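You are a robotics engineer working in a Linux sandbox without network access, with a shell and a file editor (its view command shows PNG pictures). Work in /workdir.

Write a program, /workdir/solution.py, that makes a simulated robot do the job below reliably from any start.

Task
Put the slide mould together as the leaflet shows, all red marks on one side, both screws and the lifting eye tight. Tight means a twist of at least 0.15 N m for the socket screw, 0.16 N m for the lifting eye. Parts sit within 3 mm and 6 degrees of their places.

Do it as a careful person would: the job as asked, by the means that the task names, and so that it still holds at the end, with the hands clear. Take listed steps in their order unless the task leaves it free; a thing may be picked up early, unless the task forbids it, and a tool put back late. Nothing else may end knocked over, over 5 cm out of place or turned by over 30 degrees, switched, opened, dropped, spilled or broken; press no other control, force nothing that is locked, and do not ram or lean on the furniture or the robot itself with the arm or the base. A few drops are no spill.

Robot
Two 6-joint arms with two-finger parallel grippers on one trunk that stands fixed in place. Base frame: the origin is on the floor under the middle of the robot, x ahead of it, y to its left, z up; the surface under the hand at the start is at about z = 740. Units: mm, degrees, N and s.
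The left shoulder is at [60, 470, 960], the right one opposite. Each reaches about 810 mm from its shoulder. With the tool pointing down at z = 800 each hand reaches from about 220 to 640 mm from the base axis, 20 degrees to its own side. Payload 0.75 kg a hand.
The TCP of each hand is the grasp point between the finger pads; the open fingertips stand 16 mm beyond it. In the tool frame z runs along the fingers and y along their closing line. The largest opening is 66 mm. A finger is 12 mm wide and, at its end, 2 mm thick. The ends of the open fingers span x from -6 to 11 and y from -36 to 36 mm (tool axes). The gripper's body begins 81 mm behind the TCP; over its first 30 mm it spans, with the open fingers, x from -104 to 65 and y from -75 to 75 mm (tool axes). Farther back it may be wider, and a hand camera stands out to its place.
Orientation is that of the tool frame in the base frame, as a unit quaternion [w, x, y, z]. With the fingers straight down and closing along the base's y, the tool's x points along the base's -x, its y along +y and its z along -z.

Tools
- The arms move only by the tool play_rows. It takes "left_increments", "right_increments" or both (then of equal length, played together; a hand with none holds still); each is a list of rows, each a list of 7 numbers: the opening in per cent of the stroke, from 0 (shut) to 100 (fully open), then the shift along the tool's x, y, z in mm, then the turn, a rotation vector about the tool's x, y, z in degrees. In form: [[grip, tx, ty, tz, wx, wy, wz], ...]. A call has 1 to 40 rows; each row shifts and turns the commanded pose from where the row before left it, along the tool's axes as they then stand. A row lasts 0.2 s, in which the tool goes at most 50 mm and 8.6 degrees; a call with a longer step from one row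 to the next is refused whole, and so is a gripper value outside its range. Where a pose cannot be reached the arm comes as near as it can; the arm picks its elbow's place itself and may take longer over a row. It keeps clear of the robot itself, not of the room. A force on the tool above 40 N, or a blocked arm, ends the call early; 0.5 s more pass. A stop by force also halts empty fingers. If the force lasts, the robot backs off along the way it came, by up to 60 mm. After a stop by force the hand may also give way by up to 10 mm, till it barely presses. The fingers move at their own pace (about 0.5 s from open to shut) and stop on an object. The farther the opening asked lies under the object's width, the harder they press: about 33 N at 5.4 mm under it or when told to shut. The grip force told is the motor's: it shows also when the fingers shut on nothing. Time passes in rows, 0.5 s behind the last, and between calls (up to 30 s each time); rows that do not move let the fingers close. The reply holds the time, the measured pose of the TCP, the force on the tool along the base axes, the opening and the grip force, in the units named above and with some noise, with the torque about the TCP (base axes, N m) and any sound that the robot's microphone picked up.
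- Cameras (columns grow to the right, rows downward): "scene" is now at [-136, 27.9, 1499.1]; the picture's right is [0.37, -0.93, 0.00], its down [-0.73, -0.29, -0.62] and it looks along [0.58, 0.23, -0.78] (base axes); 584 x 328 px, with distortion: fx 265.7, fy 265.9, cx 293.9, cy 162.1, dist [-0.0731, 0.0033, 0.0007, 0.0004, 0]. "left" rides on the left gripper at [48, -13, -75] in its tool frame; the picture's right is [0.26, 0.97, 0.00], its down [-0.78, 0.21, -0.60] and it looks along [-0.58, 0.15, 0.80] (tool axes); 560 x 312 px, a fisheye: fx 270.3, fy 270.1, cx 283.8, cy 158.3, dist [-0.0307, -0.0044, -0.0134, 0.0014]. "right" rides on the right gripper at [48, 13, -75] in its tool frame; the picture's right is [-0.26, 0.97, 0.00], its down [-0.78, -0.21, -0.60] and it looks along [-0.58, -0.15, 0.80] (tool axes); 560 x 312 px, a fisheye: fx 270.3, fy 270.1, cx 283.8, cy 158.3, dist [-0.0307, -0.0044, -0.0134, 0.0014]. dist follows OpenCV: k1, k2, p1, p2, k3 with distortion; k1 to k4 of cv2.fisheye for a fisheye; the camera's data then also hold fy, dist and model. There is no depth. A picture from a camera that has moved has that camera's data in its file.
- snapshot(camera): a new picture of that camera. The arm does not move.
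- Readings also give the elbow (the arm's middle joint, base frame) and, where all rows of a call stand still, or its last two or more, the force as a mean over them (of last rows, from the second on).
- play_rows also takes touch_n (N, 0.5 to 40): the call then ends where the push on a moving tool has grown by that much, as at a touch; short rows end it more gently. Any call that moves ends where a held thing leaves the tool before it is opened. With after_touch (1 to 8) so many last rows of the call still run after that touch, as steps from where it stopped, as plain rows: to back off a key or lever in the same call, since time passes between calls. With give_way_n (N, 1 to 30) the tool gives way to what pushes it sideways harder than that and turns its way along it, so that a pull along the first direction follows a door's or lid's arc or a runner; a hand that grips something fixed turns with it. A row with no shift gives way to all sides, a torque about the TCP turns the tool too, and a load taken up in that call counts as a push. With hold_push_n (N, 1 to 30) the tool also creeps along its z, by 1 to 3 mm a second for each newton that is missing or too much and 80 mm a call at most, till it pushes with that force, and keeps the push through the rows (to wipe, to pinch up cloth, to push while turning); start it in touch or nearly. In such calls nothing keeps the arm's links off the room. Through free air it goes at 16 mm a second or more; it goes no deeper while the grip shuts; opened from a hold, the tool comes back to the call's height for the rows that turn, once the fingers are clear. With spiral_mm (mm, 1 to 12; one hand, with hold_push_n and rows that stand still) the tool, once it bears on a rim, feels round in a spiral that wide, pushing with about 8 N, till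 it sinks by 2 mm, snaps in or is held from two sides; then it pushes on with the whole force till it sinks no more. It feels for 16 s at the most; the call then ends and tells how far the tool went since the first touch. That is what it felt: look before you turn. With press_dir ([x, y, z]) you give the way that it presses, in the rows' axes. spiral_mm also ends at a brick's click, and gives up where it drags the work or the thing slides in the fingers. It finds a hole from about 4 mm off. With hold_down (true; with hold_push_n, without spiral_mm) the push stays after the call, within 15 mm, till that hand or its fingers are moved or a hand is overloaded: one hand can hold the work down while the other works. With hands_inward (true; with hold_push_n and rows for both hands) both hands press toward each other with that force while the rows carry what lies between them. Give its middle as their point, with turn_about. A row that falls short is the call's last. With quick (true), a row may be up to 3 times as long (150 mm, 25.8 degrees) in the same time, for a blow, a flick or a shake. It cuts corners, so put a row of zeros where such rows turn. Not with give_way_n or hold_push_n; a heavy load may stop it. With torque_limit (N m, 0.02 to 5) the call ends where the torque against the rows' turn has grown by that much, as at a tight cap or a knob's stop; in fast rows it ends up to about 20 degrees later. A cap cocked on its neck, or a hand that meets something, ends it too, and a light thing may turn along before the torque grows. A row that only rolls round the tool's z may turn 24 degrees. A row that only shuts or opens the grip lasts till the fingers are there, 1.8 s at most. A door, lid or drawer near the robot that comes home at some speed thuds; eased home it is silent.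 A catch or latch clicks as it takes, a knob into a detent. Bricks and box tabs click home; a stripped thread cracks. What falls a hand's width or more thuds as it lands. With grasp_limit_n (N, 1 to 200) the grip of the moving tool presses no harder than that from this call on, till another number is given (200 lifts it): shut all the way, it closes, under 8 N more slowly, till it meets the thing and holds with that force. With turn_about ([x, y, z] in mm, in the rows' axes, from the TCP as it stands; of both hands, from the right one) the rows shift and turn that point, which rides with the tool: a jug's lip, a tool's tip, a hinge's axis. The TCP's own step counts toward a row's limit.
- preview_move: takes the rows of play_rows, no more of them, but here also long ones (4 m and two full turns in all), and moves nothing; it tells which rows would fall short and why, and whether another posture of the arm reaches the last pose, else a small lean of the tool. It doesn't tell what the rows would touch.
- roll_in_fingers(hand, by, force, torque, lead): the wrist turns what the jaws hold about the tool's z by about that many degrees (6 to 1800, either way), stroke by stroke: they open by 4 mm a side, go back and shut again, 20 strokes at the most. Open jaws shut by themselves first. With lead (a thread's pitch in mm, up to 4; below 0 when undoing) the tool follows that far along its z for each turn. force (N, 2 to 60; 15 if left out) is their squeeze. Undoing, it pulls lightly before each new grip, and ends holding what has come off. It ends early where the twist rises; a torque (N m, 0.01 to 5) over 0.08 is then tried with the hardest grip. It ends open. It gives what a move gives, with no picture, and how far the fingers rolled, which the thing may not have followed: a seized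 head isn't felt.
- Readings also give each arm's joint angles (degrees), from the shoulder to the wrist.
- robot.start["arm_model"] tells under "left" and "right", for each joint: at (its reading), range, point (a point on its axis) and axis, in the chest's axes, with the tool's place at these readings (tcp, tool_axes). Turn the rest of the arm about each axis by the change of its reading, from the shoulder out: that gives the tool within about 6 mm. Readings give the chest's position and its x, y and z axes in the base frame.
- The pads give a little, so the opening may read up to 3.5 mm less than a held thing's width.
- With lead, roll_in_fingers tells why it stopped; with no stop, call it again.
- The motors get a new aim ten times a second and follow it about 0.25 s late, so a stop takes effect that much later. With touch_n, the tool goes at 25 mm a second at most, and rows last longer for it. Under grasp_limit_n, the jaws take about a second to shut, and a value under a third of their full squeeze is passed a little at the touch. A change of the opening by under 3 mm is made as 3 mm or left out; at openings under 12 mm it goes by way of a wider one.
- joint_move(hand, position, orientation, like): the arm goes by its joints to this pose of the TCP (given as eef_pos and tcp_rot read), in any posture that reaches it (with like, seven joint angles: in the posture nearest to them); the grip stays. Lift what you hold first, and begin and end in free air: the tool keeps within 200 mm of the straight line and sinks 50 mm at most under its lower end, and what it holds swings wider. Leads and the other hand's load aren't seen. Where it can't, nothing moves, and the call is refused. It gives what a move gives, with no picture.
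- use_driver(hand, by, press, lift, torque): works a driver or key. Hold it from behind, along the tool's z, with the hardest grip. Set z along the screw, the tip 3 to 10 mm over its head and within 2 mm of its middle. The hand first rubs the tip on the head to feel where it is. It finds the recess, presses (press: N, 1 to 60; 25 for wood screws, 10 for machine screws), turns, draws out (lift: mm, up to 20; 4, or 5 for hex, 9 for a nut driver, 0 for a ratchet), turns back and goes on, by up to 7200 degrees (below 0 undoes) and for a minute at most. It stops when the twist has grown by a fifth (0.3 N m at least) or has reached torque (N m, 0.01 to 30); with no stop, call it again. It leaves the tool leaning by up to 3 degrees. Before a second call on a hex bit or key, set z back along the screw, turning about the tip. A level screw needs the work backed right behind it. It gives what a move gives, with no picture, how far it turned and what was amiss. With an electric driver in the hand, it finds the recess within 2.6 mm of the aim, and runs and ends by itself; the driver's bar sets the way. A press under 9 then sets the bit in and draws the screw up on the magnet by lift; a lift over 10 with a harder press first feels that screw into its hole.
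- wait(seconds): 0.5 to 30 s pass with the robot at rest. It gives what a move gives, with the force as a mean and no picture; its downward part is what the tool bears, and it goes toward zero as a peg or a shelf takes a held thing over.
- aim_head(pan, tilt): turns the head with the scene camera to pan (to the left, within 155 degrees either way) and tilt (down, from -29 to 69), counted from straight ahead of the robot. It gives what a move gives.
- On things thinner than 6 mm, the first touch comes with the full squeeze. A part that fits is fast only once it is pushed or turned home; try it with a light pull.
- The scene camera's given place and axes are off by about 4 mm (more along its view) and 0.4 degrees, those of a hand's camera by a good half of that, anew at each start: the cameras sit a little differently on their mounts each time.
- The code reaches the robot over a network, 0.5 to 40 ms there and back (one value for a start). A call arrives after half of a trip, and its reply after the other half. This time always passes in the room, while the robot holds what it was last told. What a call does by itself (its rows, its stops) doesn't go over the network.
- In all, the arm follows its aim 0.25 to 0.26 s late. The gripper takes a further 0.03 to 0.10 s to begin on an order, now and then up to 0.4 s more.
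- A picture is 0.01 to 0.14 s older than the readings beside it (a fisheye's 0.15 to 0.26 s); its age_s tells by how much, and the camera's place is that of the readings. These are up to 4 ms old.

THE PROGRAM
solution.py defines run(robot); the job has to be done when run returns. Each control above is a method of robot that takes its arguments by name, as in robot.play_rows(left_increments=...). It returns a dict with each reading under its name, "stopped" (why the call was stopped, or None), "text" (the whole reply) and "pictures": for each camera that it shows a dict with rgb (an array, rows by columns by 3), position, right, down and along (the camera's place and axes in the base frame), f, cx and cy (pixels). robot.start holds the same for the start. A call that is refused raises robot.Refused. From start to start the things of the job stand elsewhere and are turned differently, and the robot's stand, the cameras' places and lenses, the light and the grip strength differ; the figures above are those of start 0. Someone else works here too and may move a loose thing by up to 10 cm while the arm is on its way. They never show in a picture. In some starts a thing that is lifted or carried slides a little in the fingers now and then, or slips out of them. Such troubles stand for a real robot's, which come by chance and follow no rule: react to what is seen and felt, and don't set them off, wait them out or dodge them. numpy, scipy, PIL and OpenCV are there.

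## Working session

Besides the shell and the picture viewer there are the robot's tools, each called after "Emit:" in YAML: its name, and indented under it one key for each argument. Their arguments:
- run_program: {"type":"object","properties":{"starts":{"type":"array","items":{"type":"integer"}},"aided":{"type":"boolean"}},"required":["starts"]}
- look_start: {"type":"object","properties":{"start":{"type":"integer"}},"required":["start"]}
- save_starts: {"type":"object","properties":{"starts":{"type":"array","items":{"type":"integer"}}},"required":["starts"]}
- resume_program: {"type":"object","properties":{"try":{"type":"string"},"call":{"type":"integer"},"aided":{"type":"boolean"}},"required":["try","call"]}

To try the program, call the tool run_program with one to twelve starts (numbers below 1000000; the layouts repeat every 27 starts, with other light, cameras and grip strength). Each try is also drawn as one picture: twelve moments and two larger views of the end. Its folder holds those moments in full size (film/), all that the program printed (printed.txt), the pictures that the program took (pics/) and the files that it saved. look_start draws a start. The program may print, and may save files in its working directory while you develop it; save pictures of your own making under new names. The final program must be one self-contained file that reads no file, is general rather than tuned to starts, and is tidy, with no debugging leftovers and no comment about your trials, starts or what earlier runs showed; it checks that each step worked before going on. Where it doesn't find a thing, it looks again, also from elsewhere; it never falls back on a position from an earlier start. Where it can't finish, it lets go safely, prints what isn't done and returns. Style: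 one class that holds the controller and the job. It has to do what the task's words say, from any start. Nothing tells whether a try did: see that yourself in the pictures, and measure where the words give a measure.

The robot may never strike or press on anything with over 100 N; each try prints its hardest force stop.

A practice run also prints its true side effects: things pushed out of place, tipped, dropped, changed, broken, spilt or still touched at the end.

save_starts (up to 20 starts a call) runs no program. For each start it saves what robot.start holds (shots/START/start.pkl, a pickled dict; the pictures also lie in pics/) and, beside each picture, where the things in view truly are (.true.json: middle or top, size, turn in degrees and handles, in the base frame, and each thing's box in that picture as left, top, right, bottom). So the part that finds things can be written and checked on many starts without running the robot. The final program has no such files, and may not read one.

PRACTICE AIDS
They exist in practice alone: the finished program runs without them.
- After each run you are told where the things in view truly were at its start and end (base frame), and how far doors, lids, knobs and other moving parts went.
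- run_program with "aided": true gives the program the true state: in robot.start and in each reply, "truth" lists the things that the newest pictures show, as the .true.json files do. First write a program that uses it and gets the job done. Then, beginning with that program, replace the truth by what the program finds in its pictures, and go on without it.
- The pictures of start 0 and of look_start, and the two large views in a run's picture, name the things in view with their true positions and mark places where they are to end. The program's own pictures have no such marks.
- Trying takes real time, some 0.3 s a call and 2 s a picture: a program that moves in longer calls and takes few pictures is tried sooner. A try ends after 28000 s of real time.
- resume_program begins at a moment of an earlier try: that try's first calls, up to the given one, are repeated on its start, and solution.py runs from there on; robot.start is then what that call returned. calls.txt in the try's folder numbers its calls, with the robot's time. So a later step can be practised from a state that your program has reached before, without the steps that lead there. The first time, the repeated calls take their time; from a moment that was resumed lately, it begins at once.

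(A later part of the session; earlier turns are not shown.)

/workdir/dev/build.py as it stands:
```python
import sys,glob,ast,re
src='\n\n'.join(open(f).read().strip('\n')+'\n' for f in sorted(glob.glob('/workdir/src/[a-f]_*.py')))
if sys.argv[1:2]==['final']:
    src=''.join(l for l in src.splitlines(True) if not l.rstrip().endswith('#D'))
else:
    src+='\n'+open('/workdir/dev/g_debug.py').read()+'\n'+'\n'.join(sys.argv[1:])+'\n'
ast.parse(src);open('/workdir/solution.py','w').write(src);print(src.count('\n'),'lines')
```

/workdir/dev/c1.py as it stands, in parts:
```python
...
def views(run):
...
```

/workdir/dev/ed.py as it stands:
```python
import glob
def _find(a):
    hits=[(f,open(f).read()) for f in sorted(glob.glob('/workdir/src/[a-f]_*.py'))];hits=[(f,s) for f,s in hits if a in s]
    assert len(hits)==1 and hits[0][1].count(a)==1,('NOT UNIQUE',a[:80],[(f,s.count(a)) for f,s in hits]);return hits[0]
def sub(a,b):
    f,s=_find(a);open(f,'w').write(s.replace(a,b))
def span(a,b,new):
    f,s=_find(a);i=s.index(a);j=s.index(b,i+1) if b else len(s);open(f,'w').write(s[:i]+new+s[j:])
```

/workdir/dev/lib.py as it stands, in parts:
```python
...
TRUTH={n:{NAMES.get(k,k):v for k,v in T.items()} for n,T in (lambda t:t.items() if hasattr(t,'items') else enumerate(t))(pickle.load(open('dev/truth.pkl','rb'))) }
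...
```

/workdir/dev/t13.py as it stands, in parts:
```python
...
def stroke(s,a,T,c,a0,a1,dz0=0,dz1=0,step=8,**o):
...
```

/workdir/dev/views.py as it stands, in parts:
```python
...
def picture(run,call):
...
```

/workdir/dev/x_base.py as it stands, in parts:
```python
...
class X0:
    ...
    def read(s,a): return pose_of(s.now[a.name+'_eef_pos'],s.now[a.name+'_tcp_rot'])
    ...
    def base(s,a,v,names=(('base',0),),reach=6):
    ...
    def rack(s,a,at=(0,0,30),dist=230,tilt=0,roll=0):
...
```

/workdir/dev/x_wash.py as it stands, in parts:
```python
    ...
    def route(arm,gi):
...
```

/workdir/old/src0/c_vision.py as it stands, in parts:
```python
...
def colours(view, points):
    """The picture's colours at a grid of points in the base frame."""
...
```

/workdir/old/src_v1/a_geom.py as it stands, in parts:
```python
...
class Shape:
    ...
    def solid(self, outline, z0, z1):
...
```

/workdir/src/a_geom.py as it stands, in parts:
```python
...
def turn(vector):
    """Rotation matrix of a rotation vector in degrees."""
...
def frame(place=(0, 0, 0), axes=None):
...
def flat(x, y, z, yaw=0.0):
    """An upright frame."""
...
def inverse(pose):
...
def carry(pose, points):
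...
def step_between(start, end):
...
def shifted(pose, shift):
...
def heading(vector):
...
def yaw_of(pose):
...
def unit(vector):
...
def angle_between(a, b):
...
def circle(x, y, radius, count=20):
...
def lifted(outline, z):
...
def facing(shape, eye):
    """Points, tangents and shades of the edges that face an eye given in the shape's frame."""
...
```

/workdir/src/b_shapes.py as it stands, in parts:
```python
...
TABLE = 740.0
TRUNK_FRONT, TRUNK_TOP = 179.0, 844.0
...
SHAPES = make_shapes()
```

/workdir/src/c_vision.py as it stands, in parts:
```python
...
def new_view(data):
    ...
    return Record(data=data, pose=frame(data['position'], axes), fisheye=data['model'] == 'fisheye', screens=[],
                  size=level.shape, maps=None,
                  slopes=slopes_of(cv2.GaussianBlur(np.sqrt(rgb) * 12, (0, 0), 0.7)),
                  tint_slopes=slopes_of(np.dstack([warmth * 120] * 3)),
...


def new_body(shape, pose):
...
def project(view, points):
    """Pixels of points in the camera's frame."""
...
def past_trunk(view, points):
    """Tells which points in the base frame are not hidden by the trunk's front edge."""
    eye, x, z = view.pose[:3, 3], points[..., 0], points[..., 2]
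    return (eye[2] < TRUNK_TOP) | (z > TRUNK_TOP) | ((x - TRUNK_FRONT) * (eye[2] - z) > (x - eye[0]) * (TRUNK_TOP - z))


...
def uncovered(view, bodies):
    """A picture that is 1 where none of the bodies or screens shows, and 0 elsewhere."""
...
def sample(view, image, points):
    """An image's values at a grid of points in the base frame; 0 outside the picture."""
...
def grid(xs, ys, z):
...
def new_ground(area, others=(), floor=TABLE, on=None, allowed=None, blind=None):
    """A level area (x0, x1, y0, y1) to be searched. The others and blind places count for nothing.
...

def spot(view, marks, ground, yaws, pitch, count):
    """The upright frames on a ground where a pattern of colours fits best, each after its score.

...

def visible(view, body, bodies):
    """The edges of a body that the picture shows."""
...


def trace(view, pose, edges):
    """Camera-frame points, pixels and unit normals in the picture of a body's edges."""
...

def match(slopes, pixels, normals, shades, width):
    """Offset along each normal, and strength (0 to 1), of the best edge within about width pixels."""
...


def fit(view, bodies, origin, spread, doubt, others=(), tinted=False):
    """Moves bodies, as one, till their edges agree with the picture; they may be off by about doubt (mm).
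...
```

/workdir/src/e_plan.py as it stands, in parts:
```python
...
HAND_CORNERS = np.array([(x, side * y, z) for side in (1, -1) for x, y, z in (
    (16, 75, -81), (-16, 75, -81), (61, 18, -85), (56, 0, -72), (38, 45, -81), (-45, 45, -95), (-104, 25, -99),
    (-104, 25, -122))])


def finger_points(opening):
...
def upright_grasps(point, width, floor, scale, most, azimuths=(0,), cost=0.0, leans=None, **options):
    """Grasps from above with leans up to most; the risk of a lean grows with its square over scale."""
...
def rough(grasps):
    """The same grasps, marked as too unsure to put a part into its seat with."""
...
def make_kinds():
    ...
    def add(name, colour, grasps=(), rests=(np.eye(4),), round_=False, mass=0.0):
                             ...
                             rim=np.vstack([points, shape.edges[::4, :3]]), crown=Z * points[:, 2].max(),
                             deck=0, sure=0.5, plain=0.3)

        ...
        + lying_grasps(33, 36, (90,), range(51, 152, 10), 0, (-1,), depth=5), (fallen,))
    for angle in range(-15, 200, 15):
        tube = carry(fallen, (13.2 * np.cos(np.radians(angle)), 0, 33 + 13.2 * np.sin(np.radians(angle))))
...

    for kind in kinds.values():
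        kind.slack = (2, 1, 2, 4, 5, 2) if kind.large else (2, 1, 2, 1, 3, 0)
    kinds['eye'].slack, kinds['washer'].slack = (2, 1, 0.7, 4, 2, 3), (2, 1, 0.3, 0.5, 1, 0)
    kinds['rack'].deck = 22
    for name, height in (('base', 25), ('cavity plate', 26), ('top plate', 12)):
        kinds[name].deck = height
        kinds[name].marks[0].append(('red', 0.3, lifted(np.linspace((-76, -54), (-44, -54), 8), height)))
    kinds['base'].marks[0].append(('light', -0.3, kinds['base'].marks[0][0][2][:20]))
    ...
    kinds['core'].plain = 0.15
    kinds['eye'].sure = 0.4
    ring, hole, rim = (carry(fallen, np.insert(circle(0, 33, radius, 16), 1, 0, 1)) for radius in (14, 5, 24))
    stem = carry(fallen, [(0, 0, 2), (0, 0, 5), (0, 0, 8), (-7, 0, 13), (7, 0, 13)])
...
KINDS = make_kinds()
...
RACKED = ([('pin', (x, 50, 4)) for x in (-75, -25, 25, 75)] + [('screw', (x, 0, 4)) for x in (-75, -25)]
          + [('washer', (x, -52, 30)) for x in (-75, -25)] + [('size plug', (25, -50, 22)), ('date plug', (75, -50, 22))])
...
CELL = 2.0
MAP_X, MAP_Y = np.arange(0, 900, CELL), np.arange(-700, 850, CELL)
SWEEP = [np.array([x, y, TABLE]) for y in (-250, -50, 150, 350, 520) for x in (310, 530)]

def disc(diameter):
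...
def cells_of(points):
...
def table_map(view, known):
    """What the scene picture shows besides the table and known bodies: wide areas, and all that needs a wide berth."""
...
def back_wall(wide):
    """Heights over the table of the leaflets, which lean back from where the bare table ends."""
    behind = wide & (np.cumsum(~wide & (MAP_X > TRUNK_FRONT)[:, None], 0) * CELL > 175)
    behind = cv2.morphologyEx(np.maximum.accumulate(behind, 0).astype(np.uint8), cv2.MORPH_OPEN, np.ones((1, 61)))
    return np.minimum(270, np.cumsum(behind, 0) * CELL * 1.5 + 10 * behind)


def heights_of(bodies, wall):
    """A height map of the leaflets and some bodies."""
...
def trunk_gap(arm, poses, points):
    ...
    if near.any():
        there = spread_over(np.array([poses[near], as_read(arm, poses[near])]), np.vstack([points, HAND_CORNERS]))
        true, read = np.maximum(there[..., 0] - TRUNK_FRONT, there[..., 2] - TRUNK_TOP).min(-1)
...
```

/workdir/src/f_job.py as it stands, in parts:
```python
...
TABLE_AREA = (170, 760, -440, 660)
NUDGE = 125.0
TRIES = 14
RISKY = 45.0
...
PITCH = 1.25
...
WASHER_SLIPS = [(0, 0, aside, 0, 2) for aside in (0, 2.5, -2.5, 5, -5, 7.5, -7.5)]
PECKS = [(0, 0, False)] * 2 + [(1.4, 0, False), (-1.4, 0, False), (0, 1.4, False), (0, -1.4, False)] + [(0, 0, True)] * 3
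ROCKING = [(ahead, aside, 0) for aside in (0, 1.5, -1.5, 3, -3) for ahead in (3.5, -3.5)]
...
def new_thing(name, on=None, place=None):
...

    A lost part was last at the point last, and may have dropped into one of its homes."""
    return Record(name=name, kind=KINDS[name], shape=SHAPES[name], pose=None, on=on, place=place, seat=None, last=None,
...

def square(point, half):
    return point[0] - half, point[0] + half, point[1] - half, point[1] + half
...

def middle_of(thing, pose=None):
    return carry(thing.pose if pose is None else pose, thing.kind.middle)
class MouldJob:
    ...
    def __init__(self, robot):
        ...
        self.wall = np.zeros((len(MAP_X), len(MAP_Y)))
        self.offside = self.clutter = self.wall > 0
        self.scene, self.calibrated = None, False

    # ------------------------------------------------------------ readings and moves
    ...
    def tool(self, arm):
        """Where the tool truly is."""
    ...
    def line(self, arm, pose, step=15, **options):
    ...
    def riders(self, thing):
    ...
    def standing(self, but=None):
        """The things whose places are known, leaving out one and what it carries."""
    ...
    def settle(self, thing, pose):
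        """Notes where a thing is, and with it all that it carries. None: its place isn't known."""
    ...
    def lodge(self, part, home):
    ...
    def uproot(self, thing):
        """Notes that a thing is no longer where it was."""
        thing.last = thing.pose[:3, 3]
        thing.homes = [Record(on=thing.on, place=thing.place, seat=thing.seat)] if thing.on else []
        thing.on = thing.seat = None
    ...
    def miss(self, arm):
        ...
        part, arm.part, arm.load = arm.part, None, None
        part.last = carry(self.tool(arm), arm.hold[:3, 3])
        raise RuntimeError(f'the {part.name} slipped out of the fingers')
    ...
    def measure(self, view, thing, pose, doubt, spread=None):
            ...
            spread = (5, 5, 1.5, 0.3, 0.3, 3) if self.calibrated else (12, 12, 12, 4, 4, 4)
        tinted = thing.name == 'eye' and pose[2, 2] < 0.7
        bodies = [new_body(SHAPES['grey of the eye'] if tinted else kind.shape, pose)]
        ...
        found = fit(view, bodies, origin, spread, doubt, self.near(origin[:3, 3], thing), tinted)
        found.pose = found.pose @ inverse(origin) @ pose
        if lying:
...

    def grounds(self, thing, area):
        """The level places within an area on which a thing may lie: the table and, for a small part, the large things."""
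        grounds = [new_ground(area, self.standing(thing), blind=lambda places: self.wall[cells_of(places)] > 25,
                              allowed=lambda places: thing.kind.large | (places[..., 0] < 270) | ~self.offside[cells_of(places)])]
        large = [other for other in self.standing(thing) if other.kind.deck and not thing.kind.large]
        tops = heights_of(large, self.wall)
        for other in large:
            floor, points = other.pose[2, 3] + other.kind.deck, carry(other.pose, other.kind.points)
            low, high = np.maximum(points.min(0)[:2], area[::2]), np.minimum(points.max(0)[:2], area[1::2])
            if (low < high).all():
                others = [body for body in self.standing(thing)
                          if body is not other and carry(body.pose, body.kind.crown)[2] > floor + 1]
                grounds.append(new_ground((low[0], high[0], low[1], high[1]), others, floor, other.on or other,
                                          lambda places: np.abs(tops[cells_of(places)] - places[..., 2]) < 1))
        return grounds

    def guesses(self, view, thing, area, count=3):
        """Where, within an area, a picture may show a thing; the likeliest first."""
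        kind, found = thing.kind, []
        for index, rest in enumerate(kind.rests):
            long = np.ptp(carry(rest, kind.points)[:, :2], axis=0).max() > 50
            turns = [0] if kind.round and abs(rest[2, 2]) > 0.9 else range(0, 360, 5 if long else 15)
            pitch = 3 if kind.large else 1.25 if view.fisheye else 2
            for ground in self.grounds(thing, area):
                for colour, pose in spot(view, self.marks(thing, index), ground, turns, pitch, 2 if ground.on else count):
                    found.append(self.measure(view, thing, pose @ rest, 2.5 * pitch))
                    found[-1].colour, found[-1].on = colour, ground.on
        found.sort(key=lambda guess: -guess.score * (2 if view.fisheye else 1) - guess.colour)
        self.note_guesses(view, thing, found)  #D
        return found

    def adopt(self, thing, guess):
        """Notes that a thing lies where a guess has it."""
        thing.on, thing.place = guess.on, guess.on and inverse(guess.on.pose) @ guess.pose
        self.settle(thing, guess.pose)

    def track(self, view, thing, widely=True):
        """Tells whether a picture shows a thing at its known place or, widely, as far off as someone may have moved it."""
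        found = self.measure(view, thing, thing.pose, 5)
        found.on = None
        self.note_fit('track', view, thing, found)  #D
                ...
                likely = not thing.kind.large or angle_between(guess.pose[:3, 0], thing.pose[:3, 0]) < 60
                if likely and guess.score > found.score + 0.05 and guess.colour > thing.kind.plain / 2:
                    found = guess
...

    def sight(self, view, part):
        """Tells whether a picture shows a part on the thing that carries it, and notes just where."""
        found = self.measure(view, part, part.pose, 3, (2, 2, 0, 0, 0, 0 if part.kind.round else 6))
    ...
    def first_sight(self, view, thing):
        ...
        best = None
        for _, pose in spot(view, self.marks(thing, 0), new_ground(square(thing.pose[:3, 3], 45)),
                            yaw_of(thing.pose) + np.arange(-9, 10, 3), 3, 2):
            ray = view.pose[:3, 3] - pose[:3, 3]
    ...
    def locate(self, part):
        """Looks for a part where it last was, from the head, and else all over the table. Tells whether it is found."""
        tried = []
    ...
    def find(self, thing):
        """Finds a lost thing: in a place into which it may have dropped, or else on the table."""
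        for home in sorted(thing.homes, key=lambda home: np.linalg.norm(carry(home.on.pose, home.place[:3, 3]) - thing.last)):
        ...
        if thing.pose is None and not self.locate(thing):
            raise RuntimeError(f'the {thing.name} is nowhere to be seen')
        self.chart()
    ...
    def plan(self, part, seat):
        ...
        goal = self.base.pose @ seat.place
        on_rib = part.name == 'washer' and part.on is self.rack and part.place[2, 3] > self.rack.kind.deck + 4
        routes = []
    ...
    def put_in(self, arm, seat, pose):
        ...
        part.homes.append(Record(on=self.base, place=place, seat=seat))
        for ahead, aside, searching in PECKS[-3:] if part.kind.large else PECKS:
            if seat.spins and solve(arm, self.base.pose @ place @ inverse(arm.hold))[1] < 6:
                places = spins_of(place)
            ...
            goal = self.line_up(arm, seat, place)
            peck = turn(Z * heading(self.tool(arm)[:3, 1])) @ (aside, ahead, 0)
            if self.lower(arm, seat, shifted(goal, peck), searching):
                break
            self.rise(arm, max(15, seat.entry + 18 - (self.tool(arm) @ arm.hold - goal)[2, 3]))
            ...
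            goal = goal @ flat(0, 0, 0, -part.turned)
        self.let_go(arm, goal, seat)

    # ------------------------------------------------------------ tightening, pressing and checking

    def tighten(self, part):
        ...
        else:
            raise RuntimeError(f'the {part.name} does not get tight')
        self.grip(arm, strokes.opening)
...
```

```bash
cd /workdir; cat dev/slips.py; for r in 033 034 035 036 037; do echo == $r; python3 dev/slips.py $r 2>&1 | cut -c1-200 | head -20; done
```

```text
import glob,pickle,sys,re,numpy as np
for f in sorted(sum([glob.glob('runs/%s_start*/out.txt'%r) for r in sys.argv[1:]],[])):
    L=open(f).read().split('\n')
    if not any('slipped' in l for l in L): continue
    D=pickle.load(open(f.replace('out.txt','log.pkl'),'rb'));C=D['calls']
    for i,l in enumerate(L):
        if 'TROUBLE' in l and 'slipped' in l:
            n=int(l.split()[0]);name=re.search('the (.*) slipped',l)[1]
            r=[k for k in L[:i] if 'ROUTE' in k][-1];arm='left' if ' left ' in r else 'right'
            sh=[int(k.split()[0]) for k in L[:i] if ' shut ' in k][-1]
            p=lambda c:np.round([x[2][arm+'_eef_pos'] for x in C[:c] if arm+'_eef_pos' in x[2]][-1]).astype(int)
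            t=[t for v in D['views'] if v['call']>n for t in v['T'].get(name,[])]
            t=min(t[:12],key=lambda t:np.linalg.norm(np.array(t['centre'])[:2]-p(n)[:2])) if t else None
            print(f[5:8],f[14:16],n,name,arm[0],r.split()[-1],'calls since shut',n-sh,'from',p(sh),'at',p(n),'->',t and (t['centre'],t['tilt']))
== 033
033 0/ 599 core r seat calls since shut 153 from [ 382 -154  758] at [421  71 830] -> None
033 13 117 size plug r seat calls since shut 6 from [ 468 -232  785] at [419  53 844] -> ([394.0, 86.0, 799.0], 179)
033 18 96 insert r table calls since shut 3 from [ 255 -148  756] at [ 256 -146  803] -> ([254.0, -160.0, 744.0], 0)
033 19 90 insert l seat calls since shut 9 from [427  75 753] at [560 111 787] -> ([558.0, 64.0, 769.0], 0)
== 034
== 035
035 0/ 239 pin r seat calls since shut 3 from [ 566 -298  800] at [ 567 -298  842] -> ([561.0, -296.0, 775.0], 0)
035 0/ 438 core l seat calls since shut 7 from [315 -22 762] at [302 -11 881] -> ([300.0, -8.0, 753.0], 0)
035 0/ 615 eye l table calls since shut 5 from [356 262 757] at [317 -32 790] -> ([305.0, -38.0, 748.0], 101)
035 13 399 cavity plate l seat calls since shut 14 from [339 445 759] at [442  31 843] -> ([397.0, 37.0, 778.0], 0)
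035 18 424 cavity plate l seat calls since shut 6 from [356 438 758] at [355 439 782] -> ([330.0, 417.0, 753.0], 0)
035 18 445 cavity plate l seat calls since shut 6 from [354 436 758] at [366 421 884] -> ([330.0, 417.0, 753.0], 0)
035 18 472 cavity plate l seat calls since shut 3 from [284 409 760] at [288 410 810] -> ([328.0, 415.0, 793.0], 7)
035 18 529 core r table calls since shut 7 from [ 377 -170  757] at [284  16 772] -> ([285.0, -7.0, 753.0], 0)
035 2/ 516 eye l seat calls since shut 3 from [406 196 844] at [407 196 891] -> ([406.0, 197.0, 864.0], 1)
035 5/ 446 core l seat calls since shut 3 from [369 -72 754] at [313  24 771] -> ([312.0, -1.0, 753.0], 0)
035 9/ 650 eye r table calls since shut 7 from [565 -12 755] at [373  14 769] -> ([390.0, 15.0, 748.0], 101)
== 036
036 11 139 size plug l seat calls since shut 6 from [309  45 757] at [433 289 812] -> ([641.0, 273.0, 749.0], 90)
036 21 1127 core l seat calls since shut 24 from [275  27 760] at [319 -39 805] -> None
036 3/ 945 washer l seat calls since shut 6 from [338   9 756] at [390  52 848] -> ([365.0, 42.0, 741.0], 0)
036 7/ 506 cavity plate l seat calls since shut 36 from [324 381 759] at [408 300 905] -> ([407.0, 271.0, 770.0], 16)
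036 8/ 677 core r table calls since shut 6 from [ 377 -128  758] at [350 -27 840] -> ([362.0, -62.0, 753.0], 0)
== 037
037 0/ 815 washer l seat calls since shut 6 from [313 -28 758] at [408  33 870] -> ([377.0, 8.0, 804.0], 180)
037 17 382 pin r table calls since shut 6 from [565 -79 801] at [564 -80 848] -> ([568.0, -83.0, 775.0], 0)
037 21 675 bush r table calls since shut 6 from [ 630 -344  771] at [ 629 -345  820] -> ([622.0, -321.0, 796.0], 90)
037 21 794 washer l seat calls since shut 2 from [334 -31 759] at [334 -32 769] -> ([334.0, -28.0, 787.0], 1)
037 21 826 washer l seat calls since shut 6 from [326 -33 756] at [361  -3 870] -> ([358.0, -5.0, 787.0], 0)
037 25 895 washer l seat calls since shut 6 from [359   1 756] at [402  42 867] -> ([387.0, 24.0, 741.0], 0)
037 5/ 572 core l seat calls since shut 88 from [368 -70 752] at [472 223 830] -> ([473.0, 222.0, 799.0], 3)
```

```bash
cd /workdir; cat > /tmp/e12.py <<'E'
exec(open('/workdir/dev/ed.py').read())
# ---- vision
sub('''    return (eye[2] < TRUNK_TOP) | (z > TRUNK_TOP) | ((x - TRUNK_FRONT) * (eye[2] - z) > (x - eye[0]) * (TRUNK_TOP - z))
''','''    over = (x - TRUNK_FRONT) * (eye[2] - z) > (x - eye[0]) * (TRUNK_TOP - z)
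    return (z > TRUNK_TOP) | (x > TRUNK_FRONT) & (over | (eye[2] < TRUNK_TOP))
''')
span('''def spot(view, marks''','''def visible(''','''def peaks_of(score, possible, xs, ys, yaw, count):
    """The highest peaks of a map of scores: each one's score, x, y and the yaw."""
    peaks = np.flatnonzero((score >= cv2.dilate(score, np.ones((7, 7)))) & possible)
    return [(float(score.flat[index]), xs[index // len(ys)], ys[index % len(ys)], yaw)
            for index in peaks[np.argsort(-score.flat[peaks])[:count]]]


def distinct(peaks, floor, count):
    """Upright frames at the best of the peaks that differ from each other."""
    best = []
    for _, x, y, yaw in sorted(peaks, reverse=True):
        pose = flat(x, y, floor, yaw)
        if len(best) < count and all(np.linalg.norm(pose[:3, 3] - other[:3, 3]) > 12
                                     or angle_between(pose[:3, 0], other[:3, 0]) > 35 for other in best):
            best.append(pose)
    return best


def spot(view, marks, ground, yaws, pitch, count):
    """The upright frames on a ground where a pattern of colours fits best.

    marks are groups of a colour, a weight and points."""
    area, floor = ground.area, ground.floor
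    pad = int(max(np.hypot(*points[:, :2].T).max() for _, _, points in marks) / pitch) + 1
    xs, ys = (low + pitch * np.arange(-pad, int((high - low) / pitch) + 1 + pad) for low, high in (area[:2], area[2:]))
    rows, columns = len(xs) - 2 * pad, len(ys) - 2 * pad
    clear, layers, peaks = uncovered(view, ground.others), {}, []
    possible = ground.allowed(grid(xs[pad:-pad], ys[pad:-pad], floor))
    for yaw in yaws:
        score = np.zeros((rows, columns), np.float32)
        for colour, weight, points in marks:
            cells = np.round(carry(flat(0, 0, 0, yaw), points) / (pitch, pitch, 1.5 * pitch)).astype(int) + (pad, pad, 0)
            total = np.zeros_like(score)
            for i, j, level in cells:
                if (colour, level) not in layers:
                    plane = grid(xs, ys, floor + 1.5 * pitch * level)
                    shown = past_trunk(view, plane) & ~ground.blind(plane)
                    layers[colour, level] = sample(view, view.colours[colour] * clear, plane) * shown
                total += layers[colour, level][i:i + rows, j:j + columns]
            score += total * (weight / len(cells))
        peaks += peaks_of(score, possible, xs[pad:-pad], ys[pad:-pad], yaw, count)
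    return distinct(peaks, floor, count)


def colour_score(view, marks, ground, pose):
    """How well a pattern of colours fits at one place of a ground."""
    clear, score = uncovered(view, ground.others), 0.0
    for colour, weight, points in marks:
        there = carry(pose, points)[None]
        shown = past_trunk(view, there) & ~ground.blind(there)
        score += weight * (sample(view, view.colours[colour] * clear, there) * shown).mean()
    return score


def edge_maps(view, plane, clear):
    """For twelve directions, how strong an edge the picture shows that runs that way, on a level grid."""
    pixels = project(view, carry(inverse(view.pose), plane)).astype(np.float32)
    gx, gy = (cv2.remap(slope, pixels[..., 0], pixels[..., 1], cv2.INTER_LINEAR) for slope in view.slopes)
    xx, xy, yy = (gx * gx).mean(2), (gx * gy).mean(2), (gy * gy).mean(2)
    shown, (ahead, aside), maps = sample(view, clear, plane) * past_trunk(view, plane), np.gradient(pixels, axis=(0, 1)), []
    for angle in np.arange(12) * np.pi / 12:
        u, v = np.moveaxis(unit(ahead * np.cos(angle) + aside * np.sin(angle)), -1, 0)
        along = np.abs(xx * u * u + 2 * xy * u * v + yy * v * v)
        strength = np.clip(np.sqrt(np.abs(xx + yy - along)) - 2 * np.sqrt(along) - 0.8, 0, None)
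        maps.append(cv2.dilate((np.minimum(1, 1.5 * strength / (strength + 2.5)) * shown).astype(np.float32), np.ones((2, 2))))
    return np.array(maps)


def scan(view, shape, rest, ground, yaws, count, tile=70, pitch=1.0):
    """The upright frames on a ground where the edges of a low, resting shape fit best."""
    area, eye = ground.area, view.pose[:3, 3]
    points = carry(rest, np.vstack([solid.points for solid in shape.solids]))
    level, pad = ground.floor + 0.7 * points[:, 2].max(), int(np.linalg.norm(points, axis=1).max() / pitch) + 12
    xs, ys = (low + pitch * np.arange(-pad, int((high - low) / pitch) + 1 + pad) for low, high in (area[:2], area[2:]))
    maps, peaks = edge_maps(view, grid(xs, ys, level), uncovered(view, ground.others)), []
    for i0 in range(pad, len(xs) - pad, tile):
        for j0 in range(pad, len(ys) - pad, tile):
            tx, ty = xs[i0:min(i0 + tile, len(xs) - pad)], ys[j0:min(j0 + tile, len(ys) - pad)]
            possible = ground.allowed(grid(tx, ty, ground.floor))
            for yaw in yaws if np.any(possible) else ():
                pose = flat(tx.mean(), ty.mean(), ground.floor, yaw) @ rest
                edges = facing(shape, carry(inverse(pose), eye))
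                edges = edges[np.linspace(0, len(edges) - 1, min(len(edges), 70)).astype(int)]
                rays = carry(pose, np.array([edges[:, :3], edges[:, :3] + 0.1 * edges[:, 3:6]])) - eye
                starts, ends = (eye + rays * (level - eye[2]) / rays[..., 2:])[..., :2]
                ways = np.round(np.arctan2(*(ends - starts).T[::-1]) * 12 / np.pi).astype(int) % 12
                cells = np.round((starts - (tx.mean(), ty.mean())) / pitch).astype(int).clip(-pad, pad) + (i0, j0)
                score = sum(maps[way, i:i + len(tx), j:j + len(ty)] for way, (i, j) in zip(ways, cells)) / len(ways)
                peaks += peaks_of(score, possible, tx, ty, yaw, count)
    return distinct(peaks, ground.floor, count)


''')
sub('''def match(slopes''','''def wiped(view, bodies):
    """The picture without the edges that known bodies account for."""
    keep = np.ones(view.size, np.uint8)
    for body in bodies:
        rings = new_body(Record(**{**vars(body.shape), 'rods': []}), body.pose)
        _, pixels, normals = trace(view, body.pose, visible(view, rings, bodies))
        half = 3 * view.data['f'] / np.linalg.norm(body.pose[:3, 3] - view.pose[:3, 3])
        for pixel, along in zip(pixels, half * normals[:, ::-1] * (1, -1)):
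            cv2.line(keep, *(tuple(int(value) for value in (pixel + sign * along).round()) for sign in (-1, 1)), 0, 3)
    return Record(**{**vars(view), 'slopes': [slope * keep[..., None] for slope in view.slopes]})


def match(slopes''')
sub('''                  size=level.shape, maps=None,
''','''                  size=level.shape,
''')
sub('''        for _, pose in spot(view, self.marks(thing, 0), new_ground(square(thing.pose[:3, 3], 45)),
                            yaw_of''','''        for pose in spot(view, self.marks(thing, 0), new_ground(square(thing.pose[:3, 3], 45)),
                         yaw_of''')
# ---- plan
sub('''    (-104, 25, -122))])
''','''    (-104, 25, -122))])
WRIST = np.vstack([lifted(circle(0, 0, 52, 8), z) for z in (-135, -160)])
''')
sub('np.vstack([points, HAND_CORNERS]))','np.vstack([points, HAND_CORNERS, WRIST]))')
sub('''    behind = wide & (np.cumsum(~wide & (MAP_X > TRUNK_FRONT)[:, None], 0) * CELL > 175)
''','''    bare = ~wide & (MAP_X > TRUNK_FRONT)[:, None]
    behind = wide & (MAP_X > 530)[:, None] & (np.cumsum(bare, 0) * CELL > 60)
''')
sub('np.cumsum(behind, 0) * CELL * 1.5','np.cumsum(behind, 0) * CELL * 1.7')
sub('for y in (-250, -50, 150, 350, 520) for x in (310, 530)]','for x in (290, 520) for y in (-250, -50, 150, 350)]')
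sub("deck=0, sure=0.5","decks=(), sure=0.5")
sub('''    kinds['rack'].deck = 22
    for name, height in (('base', 25), ('cavity plate', 26), ('top plate', 12)):
        kinds[name].deck = height
''','''    for name, decks in (('rack', [22]), ('insert', [9]), ('base', [25]), ('cavity plate', [26]), ('top plate', [12, 30])):
        kinds[name].decks = decks
    for name in ('base', 'cavity plate', 'top plate'):
        height = kinds[name].decks[0]
''')
sub("    kinds['eye'].sure = 0.4\n","    kinds['eye'].sure, kinds['base'].sure = 0.4, 0.42\n")
sub("self.rack.kind.deck + 4","self.rack.kind.decks[0] + 4")
span('''    for angle in range(-15, 200, 15):''','''    for kind in kinds.values():''','''    further = rough(upright_grasps((0, 0.6), 50, 1.5, 14, 0, both, 8, (-55, -48, -36, 0, 36, 48, 55), play=16))
    for angle in range(-15, 200, 15):
        tube = carry(fallen, (13.2 * np.cos(np.radians(angle)), 0, 33 + 13.2 * np.sin(np.radians(angle))))
        further += upright_grasps(tube[:2], 9.4, max(0.5, tube[2] - 5), 10, 0, (90 - angle, 270 - angle), 3,
                                  (-24, -12, 0, 12, 24, 34, 41, 45, 49), play=14, resting=tube[2] < 6)
    for grasp in further:
        grasp.pose = grasp.held = inverse(fallen) @ grasp.pose
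    kinds['eye'].grasps += further

''')
# ---- job
sub("TRIES = 14","TRIES = 20")
sub("PECKS = [(0, 0, False)] * 2 + [(1.4, 0, False), (-1.4, 0, False), (0, 1.4, False), (0, -1.4, False)] + [(0, 0, True)] * 3",
'''PECKS = [(0, 0), (0, 0), (1.4, 0), (-1.4, 0), (0, 1.4), (0, -1.4), (1.8, 1.8), (-1.8, -1.8), (1.8, -1.8), (-1.8, 1.8)]
LEANINGS = [frame(5 * Z, turn(turn(Z * way) @ X * angle)) @ frame(-5 * Z) for angle in (7, 13) for way in range(0, 360, 45)]''')
sub('''        for ahead, aside, searching in PECKS[-3:] if part.kind.large else PECKS:
''','''        for peck in [None] * 3 if part.kind.large else PECKS + [None] * 2:
''')
sub('''            peck = turn(Z * heading(self.tool(arm)[:3, 1])) @ (aside, ahead, 0)
            if self.lower(arm, seat, shifted(goal, peck), searching):
''','''            aside = turn(Z * heading(self.tool(arm)[:3, 0])) @ (*(peck or (0, 0)), 0)
            if self.lower(arm, seat, shifted(goal, aside), searching=peck is None):
''')
sub('''        self.let_go(arm, goal, seat)

''','''        part.felt = True
        self.let_go(arm, goal, seat)

''')
span('''    A lost part was last at''','''def square(''','''    A lost part was last seen or felt at the pose last, and may have dropped into one of its homes.
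    felt: it has just been felt to go into its seat. stuck: it is in its seat, but not as it should be."""
    return Record(name=name, kind=KINDS[name], shape=SHAPES[name], pose=None, on=on, place=place, seat=None, last=None,
                  homes=[], tried=[], searches=0, turned=0.0, felt=False, stuck=False, done=False)


''')
sub("        thing.last = thing.pose[:3, 3]\n","        thing.last = thing.pose\n")
sub("part.last = carry(self.tool(arm), arm.hold[:3, 3])","part.last = self.tool(arm) @ arm.hold")
sub('''        self.offside = self.clutter = self.wall > 0
        self.scene, self.calibrated = None, False
''','''        self.offside = self.clutter = self.wall > 0
        self.area, self.scene, self.calibrated, self.ready = TABLE_AREA, None, False, False
''')
span('''        tinted = thing.name == 'eye' and pose[2, 2] < 0.7''','''        found.pose = found.pose @ inverse(origin) @ pose''','''        riders = [new_body(rider.shape, pose @ rider.place) for rider in self.riders(thing)]
        origin = frame(middle_of(thing, pose))
        others = self.near(origin[:3, 3], thing)
        found = fit(view, [new_body(kind.shape, pose)] + riders, origin, spread, doubt, others)
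        if thing.name == 'eye' and pose[2, 2] < 0.7:
            tinted = fit(view, [new_body(SHAPES['grey of the eye'], pose)], origin, spread, doubt, others, True)
            found = tinted if tinted.score > found.score - 0.15 else found
''')
span('''    def grounds(self, thing, area):''','''    def adopt(''','''    def grounds(self, thing, area):
        """The level places within an area on which a thing may lie: the table and, if it gets carried, the large things."""
        grounds = [new_ground(area, self.standing(thing), blind=lambda places: self.wall[cells_of(places)] > 25,
                              allowed=lambda places: thing.kind.large | (places[..., 0] < 270) | ~self.offside[cells_of(places)])]
        large = [other for other in self.standing(thing) if other.kind.decks and thing.kind.grasps and self.calibrated]
        tops = heights_of(large, self.wall)
        for other, deck in [(other, deck) for other in large for deck in other.kind.decks]:
            floor, points = other.pose[2, 3] + deck, carry(other.pose, other.kind.points)
            low, high = np.maximum(points.min(0)[:2], area[::2]), np.minimum(points.max(0)[:2], area[1::2])
            if (low < high).all() and (np.abs(tops - floor) < 1).any():
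                others = [body for body in self.standing(thing)
                          if body is not other and carry(body.pose, body.kind.crown)[2] > floor + 1]
                grounds.append(new_ground((low[0], high[0], low[1], high[1]), others, floor, other.on or other,
                                          lambda places: np.abs(tops[cells_of(places)] - places[..., 2]) < 1))
        return grounds

    def guesses(self, view, thing, area, count=3):
        """Where, within an area, a picture may show a thing; the likeliest first.

        They are found by colour, by edges in a close picture, and from where the thing last was."""
        kind, found, grounds = thing.kind, [], self.grounds(thing, area)
        close = view.fisheye and bool(kind.grasps) and not kind.name.endswith('plate')
        bare = wiped(view, self.standing(thing)) if close else view
        for index, rest in enumerate(kind.rests):
            size, marks = np.ptp(carry(rest, kind.points), axis=0), self.marks(thing, index)
            turns = [0] if kind.round and abs(rest[2, 2]) > 0.9 else range(0, 360, 5 if size[:2].max() > 55 else 15)
            pitch = 3 if kind.large else 1.25 if view.fisheye else 2
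            for ground in grounds:
                poses = spot(view, marks, ground, turns, pitch, 2 if ground.on else count)
                if close and size[2] < 30:
                    poses += scan(bare, kind.shape, rest, ground, turns, 2 if ground.on else 3)
                if kind.large and thing.last is not None and not ground.on:
                    poses.append(flat(*thing.last[:2, 3], TABLE, yaw_of(thing.last)))
                for pose in poses:
                    guess = self.measure(bare, thing, pose @ rest, 2.5 * pitch)
                    guess.colour, guess.on = colour_score(view, marks, ground, guess.pose @ inverse(rest)), ground.on
                    found.append(guess)
        found.sort(key=lambda guess: -guess.score * (2 if view.fisheye else 1) - guess.colour)
        self.note_guesses(view, thing, found)  #D
        return found

''')
sub('''                if likely and guess.score > found.score + 0.05 and guess.colour > thing.kind.plain / 2:''',
'''                if likely and guess.score > found.score + 0.05 and credible(thing.kind, guess, thing.kind.plain / 2):''')
sub('''def middle_of(''','''def credible(kind, guess, colour):
    """Tells whether a guess shows enough of a thing's colour, or else fits its edges beyond doubt."""
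    return guess.colour > colour or guess.score > kind.sure + 0.17 and kind.colour not in ('yellow', 'red')


def middle_of(''')
span('''    def sight(self, view, part):''','''        self.note_fit('sight\'''','''    def leanings(self, view, part, rack):
        """Fits for a screw that leans in its wide hole, with the rack at a pose."""
        if part.name != 'screw' or part.on is not self.rack or part.place[2, 3] > 10:
            return []
        hole = min((place for name, place in RACKED if name == 'screw'), key=lambda place: abs(place[0] - part.place[0, 3]))
        return [self.measure(view, part, rack @ frame(hole) @ leaning, 3, (1, 1, 0, 3, 3, 0)) for leaning in LEANINGS]

    def sight(self, view, part):
        """Tells whether a picture shows a part on the thing that carries it, and notes just where."""
        found = self.measure(view, part, part.pose, 3, (2, 2, 0, 0, 0, 0 if part.kind.round and part.pose[2, 2] > 0.9 else 6))
        if found.score < 0.55:
            found = max([found] + self.leanings(view, part, part.on.pose), key=lambda other: other.score + 0.1 * (other is found))
''')
sub('''                fits = [self.measure(view, part, pose @ start, 2.5, spread) for start in starts]
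''','''                fits = [self.measure(view, part, pose @ start, 2.5, spread) for start in starts]
                if max(found.score for found in fits) < 0.5:
                    fits += self.leanings(view, part, pose @ inverse(nominal))
''')
sub('''            best = self.guesses(view, thing, TABLE_AREA)[0]
            if best.score > 0.45:
                self.settle(thing, best.pose)
''','''            thing.last = thing.last if thing.pose is None else thing.pose
            best = self.guesses(view, thing, TABLE_AREA)[0]
            if best.score > 0.45 and not best.on:
                self.settle(thing, best.pose)
''')
sub('''        self.offside, self.clutter = table_map(self.scene, self.standing())
        self.wall = back_wall(self.offside)
''','''        wide, self.clutter = table_map(self.scene, self.standing())
        if not self.ready:
            self.offside, self.wall = wide, back_wall(wide)
''')
sub('''and guess.colour > kind.plain]''','''and credible(kind, guess, kind.plain)]''')
span('''    def locate(self, part):''','''    # ------------------------------------------------------------ taking and putting''','''    def locate(self, part):
        """Looks for a part where it last was, from the head, and else all over the table. Tells whether it is found."""
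        tried, rolls = [], np.roll((0, 80, -80), part.searches)

        def follow(view, area, most):
            for guess in self.guesses(view, part, area, 10):
                point = middle_of(part, guess.pose)
                near = min(np.linalg.norm((point - arm.root[:3, 3])[:2]) for arm in self.arms) < 770
                inside = point[1] < self.area[3] and self.wall[cells_of(point)] < 25
                fresh = all(np.linalg.norm(point - other) > 25 or guess.score > score + 0.15 for other, score in tried)
                likely = guess.score > max(0.55 - guess.colour, 0.28 * (view.fisheye or bool(guess.on)))
                if most and near and inside and fresh and likely and credible(part.kind, guess, part.kind.plain / 2):
                    tried.append((point, guess.score))
                    most -= 1
                    if self.confirm(part, guess.pose):
                        return True
            return False

        def search(point, distance):
            try:
                view = self.look_over(self.arms, new_body(SHAPES['insert'], frame(point)), point, distance, rolls)
            except RuntimeError:
                return False
            return follow(view, square(point, distance / 2), 2)

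        if part.last is None:
            return follow(self.scene, self.area, 5) or any(search(point, 340) for point in SWEEP)
        last = np.r_[part.last[:2, 3], TABLE]
        tops = [carry(thing.pose, (x, 0, max([22] + [rider.place[2, 3] for rider in self.riders(thing)])))
                for thing in (self.base, self.rack) for x in (-65, 65) if thing.pose is not None and not part.kind.large]
        tops, sweep = (sorted(points, key=lambda point: np.linalg.norm(point - last)) for points in (tops, SWEEP))
        return (search(last, 300) or any(search(point, 190) for point in tops if np.linalg.norm(point - last) < 160)
                or follow(self.scene, self.area, 5) or any(search(point, 340) for point in sweep))

    def find(self, thing):
        """Finds a lost thing: in a place into which it may have dropped, or else on the table."""
        def distance(home):
            return np.linalg.norm((home.on.pose @ home.place - thing.last)[:2, 3])

        if thing.searches < 3:
            for home in sorted((home for home in thing.homes if distance(home) < 120), key=distance):
                self.lodge(thing, home)
                if self.inspect(thing):
                    return
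                thing.on = thing.seat = thing.pose = None
            self.survey()
        if thing.pose is None and (thing.searches == 3 or not self.locate(thing)):
            thing.searches = min(3, thing.searches + 1)
            raise RuntimeError(f'the {thing.name} is nowhere to be seen')
        thing.searches = 0
        self.chart()

''')
sub('''        if part.kind.round and abs(before[2, 2]) > 0.9:
            spin = frame(axes=part.pose[:3, :3].T @ route.start[:3, :3])
''','''        if part.kind.round and abs(before[2, 2]) > 0.9:
            spin = flat(0, 0, 0, yaw_of(inverse(part.pose) @ route.start))
''')
sub("> 12 or np.linalg.norm(step_between(planned, tool)[3:]) > 12:\n            part.tried.clear()","> 12 or np.linalg.norm(step_between(planned, tool)[3:]) > 10:\n            part.tried.clear()")
sub("        part.stuck, part.turned = False, 0.0\n","        part.stuck, part.felt, part.turned = False, False, 0.0\n")
sub('''stroke by stroke till it is tight."""''','''stroke by stroke. Tells whether it got tight."""''')
sub('''        full, stops = 360 * seat.thread / PITCH, []
''','''        full, stops, tight = 360 * seat.thread / PITCH, [], False
''')
sub('''            if stops[-1] and sum(stops[-3:]) > 1 and (part.turned > 0.8 * full or sum(stops[-4:]) == 4):
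                break
        else:
            raise RuntimeError(f'the {part.name} does not get tight')
''','''            tight = stops[-1] and sum(stops[-3:]) > 1 and (part.turned > 0.8 * full or sum(stops[-4:]) == 4)
            if tight:
                break
''')
sub('''facing_now - 90 - yaw_of(self.base.pose))
        self.settle(self.base, self.base.pose)
''','''facing_now - 90 - yaw_of(self.base.pose))
        self.settle(self.base, self.base.pose)
        return tight
''')
span('''        seat, allowed = part.seat, 2.5''','''        if part.done:
            part.place =''','''        seat, felt, part.felt = part.seat, part.felt, False
        gap = 0.0 if felt and seat.thread else height()
        off = step_between(seat.place, part.place)
        if seat.thread:
            tight = gap < 4 and self.tighten(part)
            gap = 0.0 if tight and part.turned / 360 * PITCH > 0.8 * seat.thread else height() + seat.thread
            part.done = tight and gap < 2
            part.stuck = gap > 2 and (part.turned < 360 or not tight)
        else:
            askew = np.hypot(*off[:2]) > 1.6 if part.name == 'washer' else abs(off[1]) + 1.54 * abs(off[5]) > 2.3
            if part.name in ('washer', 'core') and askew:
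                gap = np.inf
            elif part.name != 'washer' and (gap > 2 or part.name.endswith('plug')):
                gap = min(self.press(part), height())
            part.done = gap < 2.5 or part.name == 'washer' and not askew
            part.stuck = not part.done
''')
span('''        for name in ('insert', 'bush', 'eye'):
            self.locate''','''    def leave_off''','''        leftmost = max(carry(thing.pose, thing.kind.points)[:, 1].max() for thing in self.standing())
        self.area = (*TABLE_AREA[:3], leftmost - 20)
        found = [self.locate(self.thing(name)) for name in ('insert', 'bush', 'eye')]
        self.chart()
        if all(found):
            self.offside |= cv2.dilate(self.clutter.astype(np.uint8), disc(8)) > 0
        self.ready = True
        self.note_world()  #D
        for name in ('bush', 'eye'):
            self.persist(self.fetch_early, self.thing(name))

''')
E
python3 /tmp/e12.py; python3 dev/build.py; grep -n "\.deck\b\|\.last" src/*.py dev/mock.py dev/g_debug.py | cut -c1-170
```

```text
2697 lines
src/f_job.py:240:        thing.last = thing.pose
src/f_job.py:248:        part.last = self.tool(arm) @ arm.hold
src/f_job.py:367:                if kind.large and thing.last is not None and not ground.on:
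src/f_job.py:368:                    poses.append(flat(*thing.last[:2, 3], TABLE, yaw_of(thing.last)))
src/f_job.py:504:            thing.last = thing.last if thing.pose is None else thing.pose
src/f_job.py:608:        if part.last is None:
src/f_job.py:610:        last = np.r_[part.last[:2, 3], TABLE]
src/f_job.py:620:            return np.linalg.norm((home.on.pose @ home.place - thing.last)[:2, 3])
src/f_job.py:1117:        if part.pose is None and part.last is None:
dev/mock.py:62:                if w.name in('base','top plate') and (np.abs(carry(inverse(w.pose),s.P[h][:3,3])[:2])<(115,60)).all() and not(h in s.held and s.held[h][0] 
```

```bash
cd /workdir; cat > /tmp/e13.py <<'E'
exec(open('/workdir/dev/ed.py').read())
sub("guess.score > kind.sure + 0.17 and kind.colour not in ('yellow', 'red')","guess.score > kind.sure + 0.17 and not kind.name.endswith('plug')")
sub('''        tops = heights_of(large, self.wall)
        for other, deck''','''        tops = cv2.morphologyEx(heights_of(large, self.wall), cv2.MORPH_CLOSE, disc(70 if thing.kind.large else 0))
        for other, deck''')
E
python3 /tmp/e13.py; python3 dev/build.py; grep -n "guesses\|world\|TROUBLE" runs/037_start10/out.txt | head -30 | cut -c1-220; python3 - <<'E'
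exec(open('dev/lib.py').read())
print(TRUTH[10]['eye'],TRUTH[10]['insert'])
E
```

```text
2697 lines
1:6   guesses base scene (445,108 -104 e81 c97) (455,120 -85 e23 c69) (427,114 -124 e20 c67) dT [7.4 8.2] yaw 0 tilt 0 foot 0(1)
2:6   guesses top plate scene (423,388 -77 e86 c99) (425,389 102 e68 c74) (434,394 -67 e35 c74) dT [3.9 7.2] yaw 0 tilt 0 foot 0(3)
3:6   guesses cavity plate scene (261,390 -91 e84 c52) (261,389 88 e72 c49) (560,123 93 e18 c35) dT [5.7 7.1] yaw 0 tilt 0 foot 0(0)
4:6   guesses core scene (339,-154 -95 e82 c80) (332,-154 79 e52 c84) (336,-135 68 e47 c80) dT [10.1  5.8] yaw 0 tilt 0 foot 0(-1)
5:6   guesses rack scene (482,-226 -82 e74 c70) (389,-276 82 e20 c43) (292,657 127 e17 c41) T?
34:49   guesses insert scene (245,-82 -93 e31 c69) (629,498 -156 e19 c65) (626,487 167 e22 c60) (235,-72 -67 e22 c59) (241,-135 98 e22 c57) dT [28.4  1.1] yaw -6 tilt 0 foot 0(0)
35:52   guesses insert hand (238,-83 -104 e22 c56) (259,-95 -135 e17 c57) (258,-99 -168 e17 c44) (264,-105 -153 e14 c51) dT [21.1  0.5] yaw -17 tilt 0 foot 0(0)
36:55   guesses insert hand (637,485 -168 e13 c54) (630,505 -144 e11 c56) (624,486 -160 e5 c60) (629,469 164 e8 c53) dT [420.9 569.9] yaw -81 tilt 0 foot 0(0)
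37:58   guesses insert hand (228,-105 -80 e17 c43) (264,-99 -139 e15 c43) (242,-141 136 e11 c43) (223,-146 83 e10 c41) dT [ 11.8 -21.1] yaw 6 tilt 0 foot 0(0)
38:61   guesses insert hand (573,493 1 e6 c59) (604,473 138 e9 c48) (563,503 -19 e3 c53) (565,473 24 e3 c50) dT [357. 577.] yaw 88 tilt 0 foot 0(0)
39:64   guesses insert hand (634,495 -157 e10 c61) (615,503 -128 e7 c49) (619,481 159 e5 c51) (612,467 143 e6 c46) dT [417.3 579.4] yaw -70 tilt 0 foot 0(0)
40:67   guesses insert hand (222,-80 -86 e86 c67) (238,-82 -104 e25 c56) (227,-82 91 e17 c50) (255,-91 -128 e14 c56) (263,-100 -144 e14 c50) dT [5.6 3.6] yaw 0 tilt 0 foot 0(0)
41:71   guesses insert hand (567,-400 -34 e14 c26) (587,-399 -65 e5 c36) (565,-380 -50 e7 c29) (592,-419 -54 e1 c39) (584,-377 -75 e6 c28) dT [ 350.4 -316.2] yaw 52 tilt 0 foot 0(0)
42:74   guesses insert hand (230,-78 -77 e37 c45) (226,-138 59 e24 c37) (227,-79 93 e20 c39) (215,-128 40 e18 c34) (239,-133 100 e18 c31) dT [13.1  5.1] yaw 9 tilt 0 foot 0(0)
43:77   guesses insert hand (584,81 86 e12 c45) (590,79 -84 e7 c45) (618,71 -121 e11 c38) (598,64 99 e5 c42) (611,6 114 e5 c42) dT [367.1 165.6] yaw 173 tilt 0 foot 0(0)
44:80   guesses insert hand (240,319 19 e12 c8) (228,305 35 e12 c6) (281,301 144 e4 c8) (267,305 130 e3 c8) (271,291 134 e4 c7) dT [ 23.4 403.4] yaw 106 tilt 0 foot 0(0)
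45:83   guesses insert hand (598,252 -84 e18 c37) (589,84 85 e15 c43) (598,293 -82 e15 c39) (588,130 -83 e14 c39) (594,218 -84 e14 c37) dT [381.2 336.5] yaw 2 tilt 0 foot 0(0)
46:86   guesses insert hand (255,387 -98 e16 c9) (269,307 135 e13 c11) (293,346 -159 e8 c12) (291,367 -134 e8 c12) (266,359 -139 e8 c10) dT [ 38.1 472. ] yaw -11 tilt 0 foot 0(0)
47:89   guesses insert hand (621,522 -122 e19 c63) (619,482 139 e18 c59) (630,501 -146 e14 c65) (603,521 -104 e15 c61) (597,468 114 e15 c60) dT [404.1 606. ] yaw -35 tilt 0 foot 0(0)
48:93   guesses insert hand (253,364 95 e16 c5) (245,450 -83 e12 c5) (252,419 -94 e11 c5) (254,372 -97 e11 c5) (265,387 -114 e10 c5) dT [ 36.6 449. ] yaw -177 tilt 0 foot 0(0)
49:96   guesses insert hand (616,473 151 e14 c52) (564,509 -20 e8 c59) (622,508 -135 e13 c49) (635,478 174 e12 c51) (631,496 -165 e8 c57) dT [399.5 557.1] yaw -121 tilt 0 foot 0(0)
50:96   guesses bush scene (252,-271 0 e83 c83) (259,-275 -108 e69 c81) (256,-277 -163 e60 c84) (258,-276 0 e56 c87) (250,-272 74 e59 c75) dT [3.9 4.2] yaw 0 tilt 0 foot 0(0)
51:100   guesses bush hand (254,-271 0 e77 c95) (258,-268 0 e52 c96) (255,-273 136 e36 c87) (259,-268 -47 e28 c88) (256,-271 -106 e22 c92) dT [5.1 5. ] yaw 0 tilt 0 foot 0(0)
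52:103   guesses bush hand (253,-271 0 e77 c95) (252,-266 0 e52 c96) (256,-269 -137 e31 c86) (251,-264 15 e21 c91) (254,-267 -33 e19 c92) dT [4.4 4. ] yaw 0 tilt 0 foot 0(0)
53:103   guesses eye scene (238,-134 156 e22 c59) (249,-90 -90 e24 c50) (362,473 -55 e31 c41) (426,207 -86 e29 c42) (235,-126 28 e14 c54) dT [ -8.7 -38.1] yaw -114 tilt 79 foot -3(12)
54:106   guesses eye hand (224,-137 -106 e10 c47) (224,-137 87 e8 c49) (231,-135 -61 e7 c49) (227,-131 14 e5 c46) dT [-24.  -42.5] yaw -17 tilt 79 foot -3(12)
55:109   guesses eye hand (225,-58 174 e7 c44) (228,-57 -137 e8 c39) (215,-58 133 e3 c44) (216,-59 -46 e1 c40) dT [-21.7  37.5] yaw -96 tilt 79 foot -3(12)
56:113   guesses eye hand (358,464 -163 e9 c56) (352,465 151 e9 c54) (328,445 -65 e12 c0) (331,444 -12 e12 c0) (328,440 -109 e11 c0) dT [110.7 561. ] yaw -74 tilt 79 foot -3(24)
57:116   guesses eye hand (420,208 155 e13 c43) (428,214 -77 e7 c46) (393,176 -61 e15 c0) (393,174 -145 e14 c0) (393,176 -13 e10 c0) T?
58:119   guesses eye hand (607,412 -32 e5 c54) (601,375 -147 e2 c53) (604,412 -148 e2 c51) (605,379 -28 e1 c50) dT [359.9 506.1] yaw 56 tilt 79 foot -3(12)
[{'name': 'lifting eye', 'centre': [247.0, -95.0, 753.0], 'size': [38.0, 20.0, 52.0], 'yaw': -89.0, 'tilt': 79, 'foot_top_z': [737.0, 768.0]}] [{'name': 'tread insert', 'centre': [217.0, -84.0, 744.0], 'size': [150.0, 59.0, 9.0], 'yaw': -87.0, 'tilt': 0, 'foot_top_z': [740.0, 749.0]}]
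```

```bash
cd /workdir; cat > /tmp/v.py <<'E'
exec(open('dev/views.py').read())
ims=[]
for c in (52,58,67,106):
    im=cv2.imread(picture('037_start10',c))[::-1,::-1];ims.append(cv2.resize(im,None,fx=1.5,fy=1.5,interpolation=cv2.INTER_CUBIC))
cv2.imwrite('v/a.png',np.vstack([np.hstack(ims[:2]),np.hstack(ims[2:])]))
E
python3 /tmp/v.py
```

```text
(no output)
```

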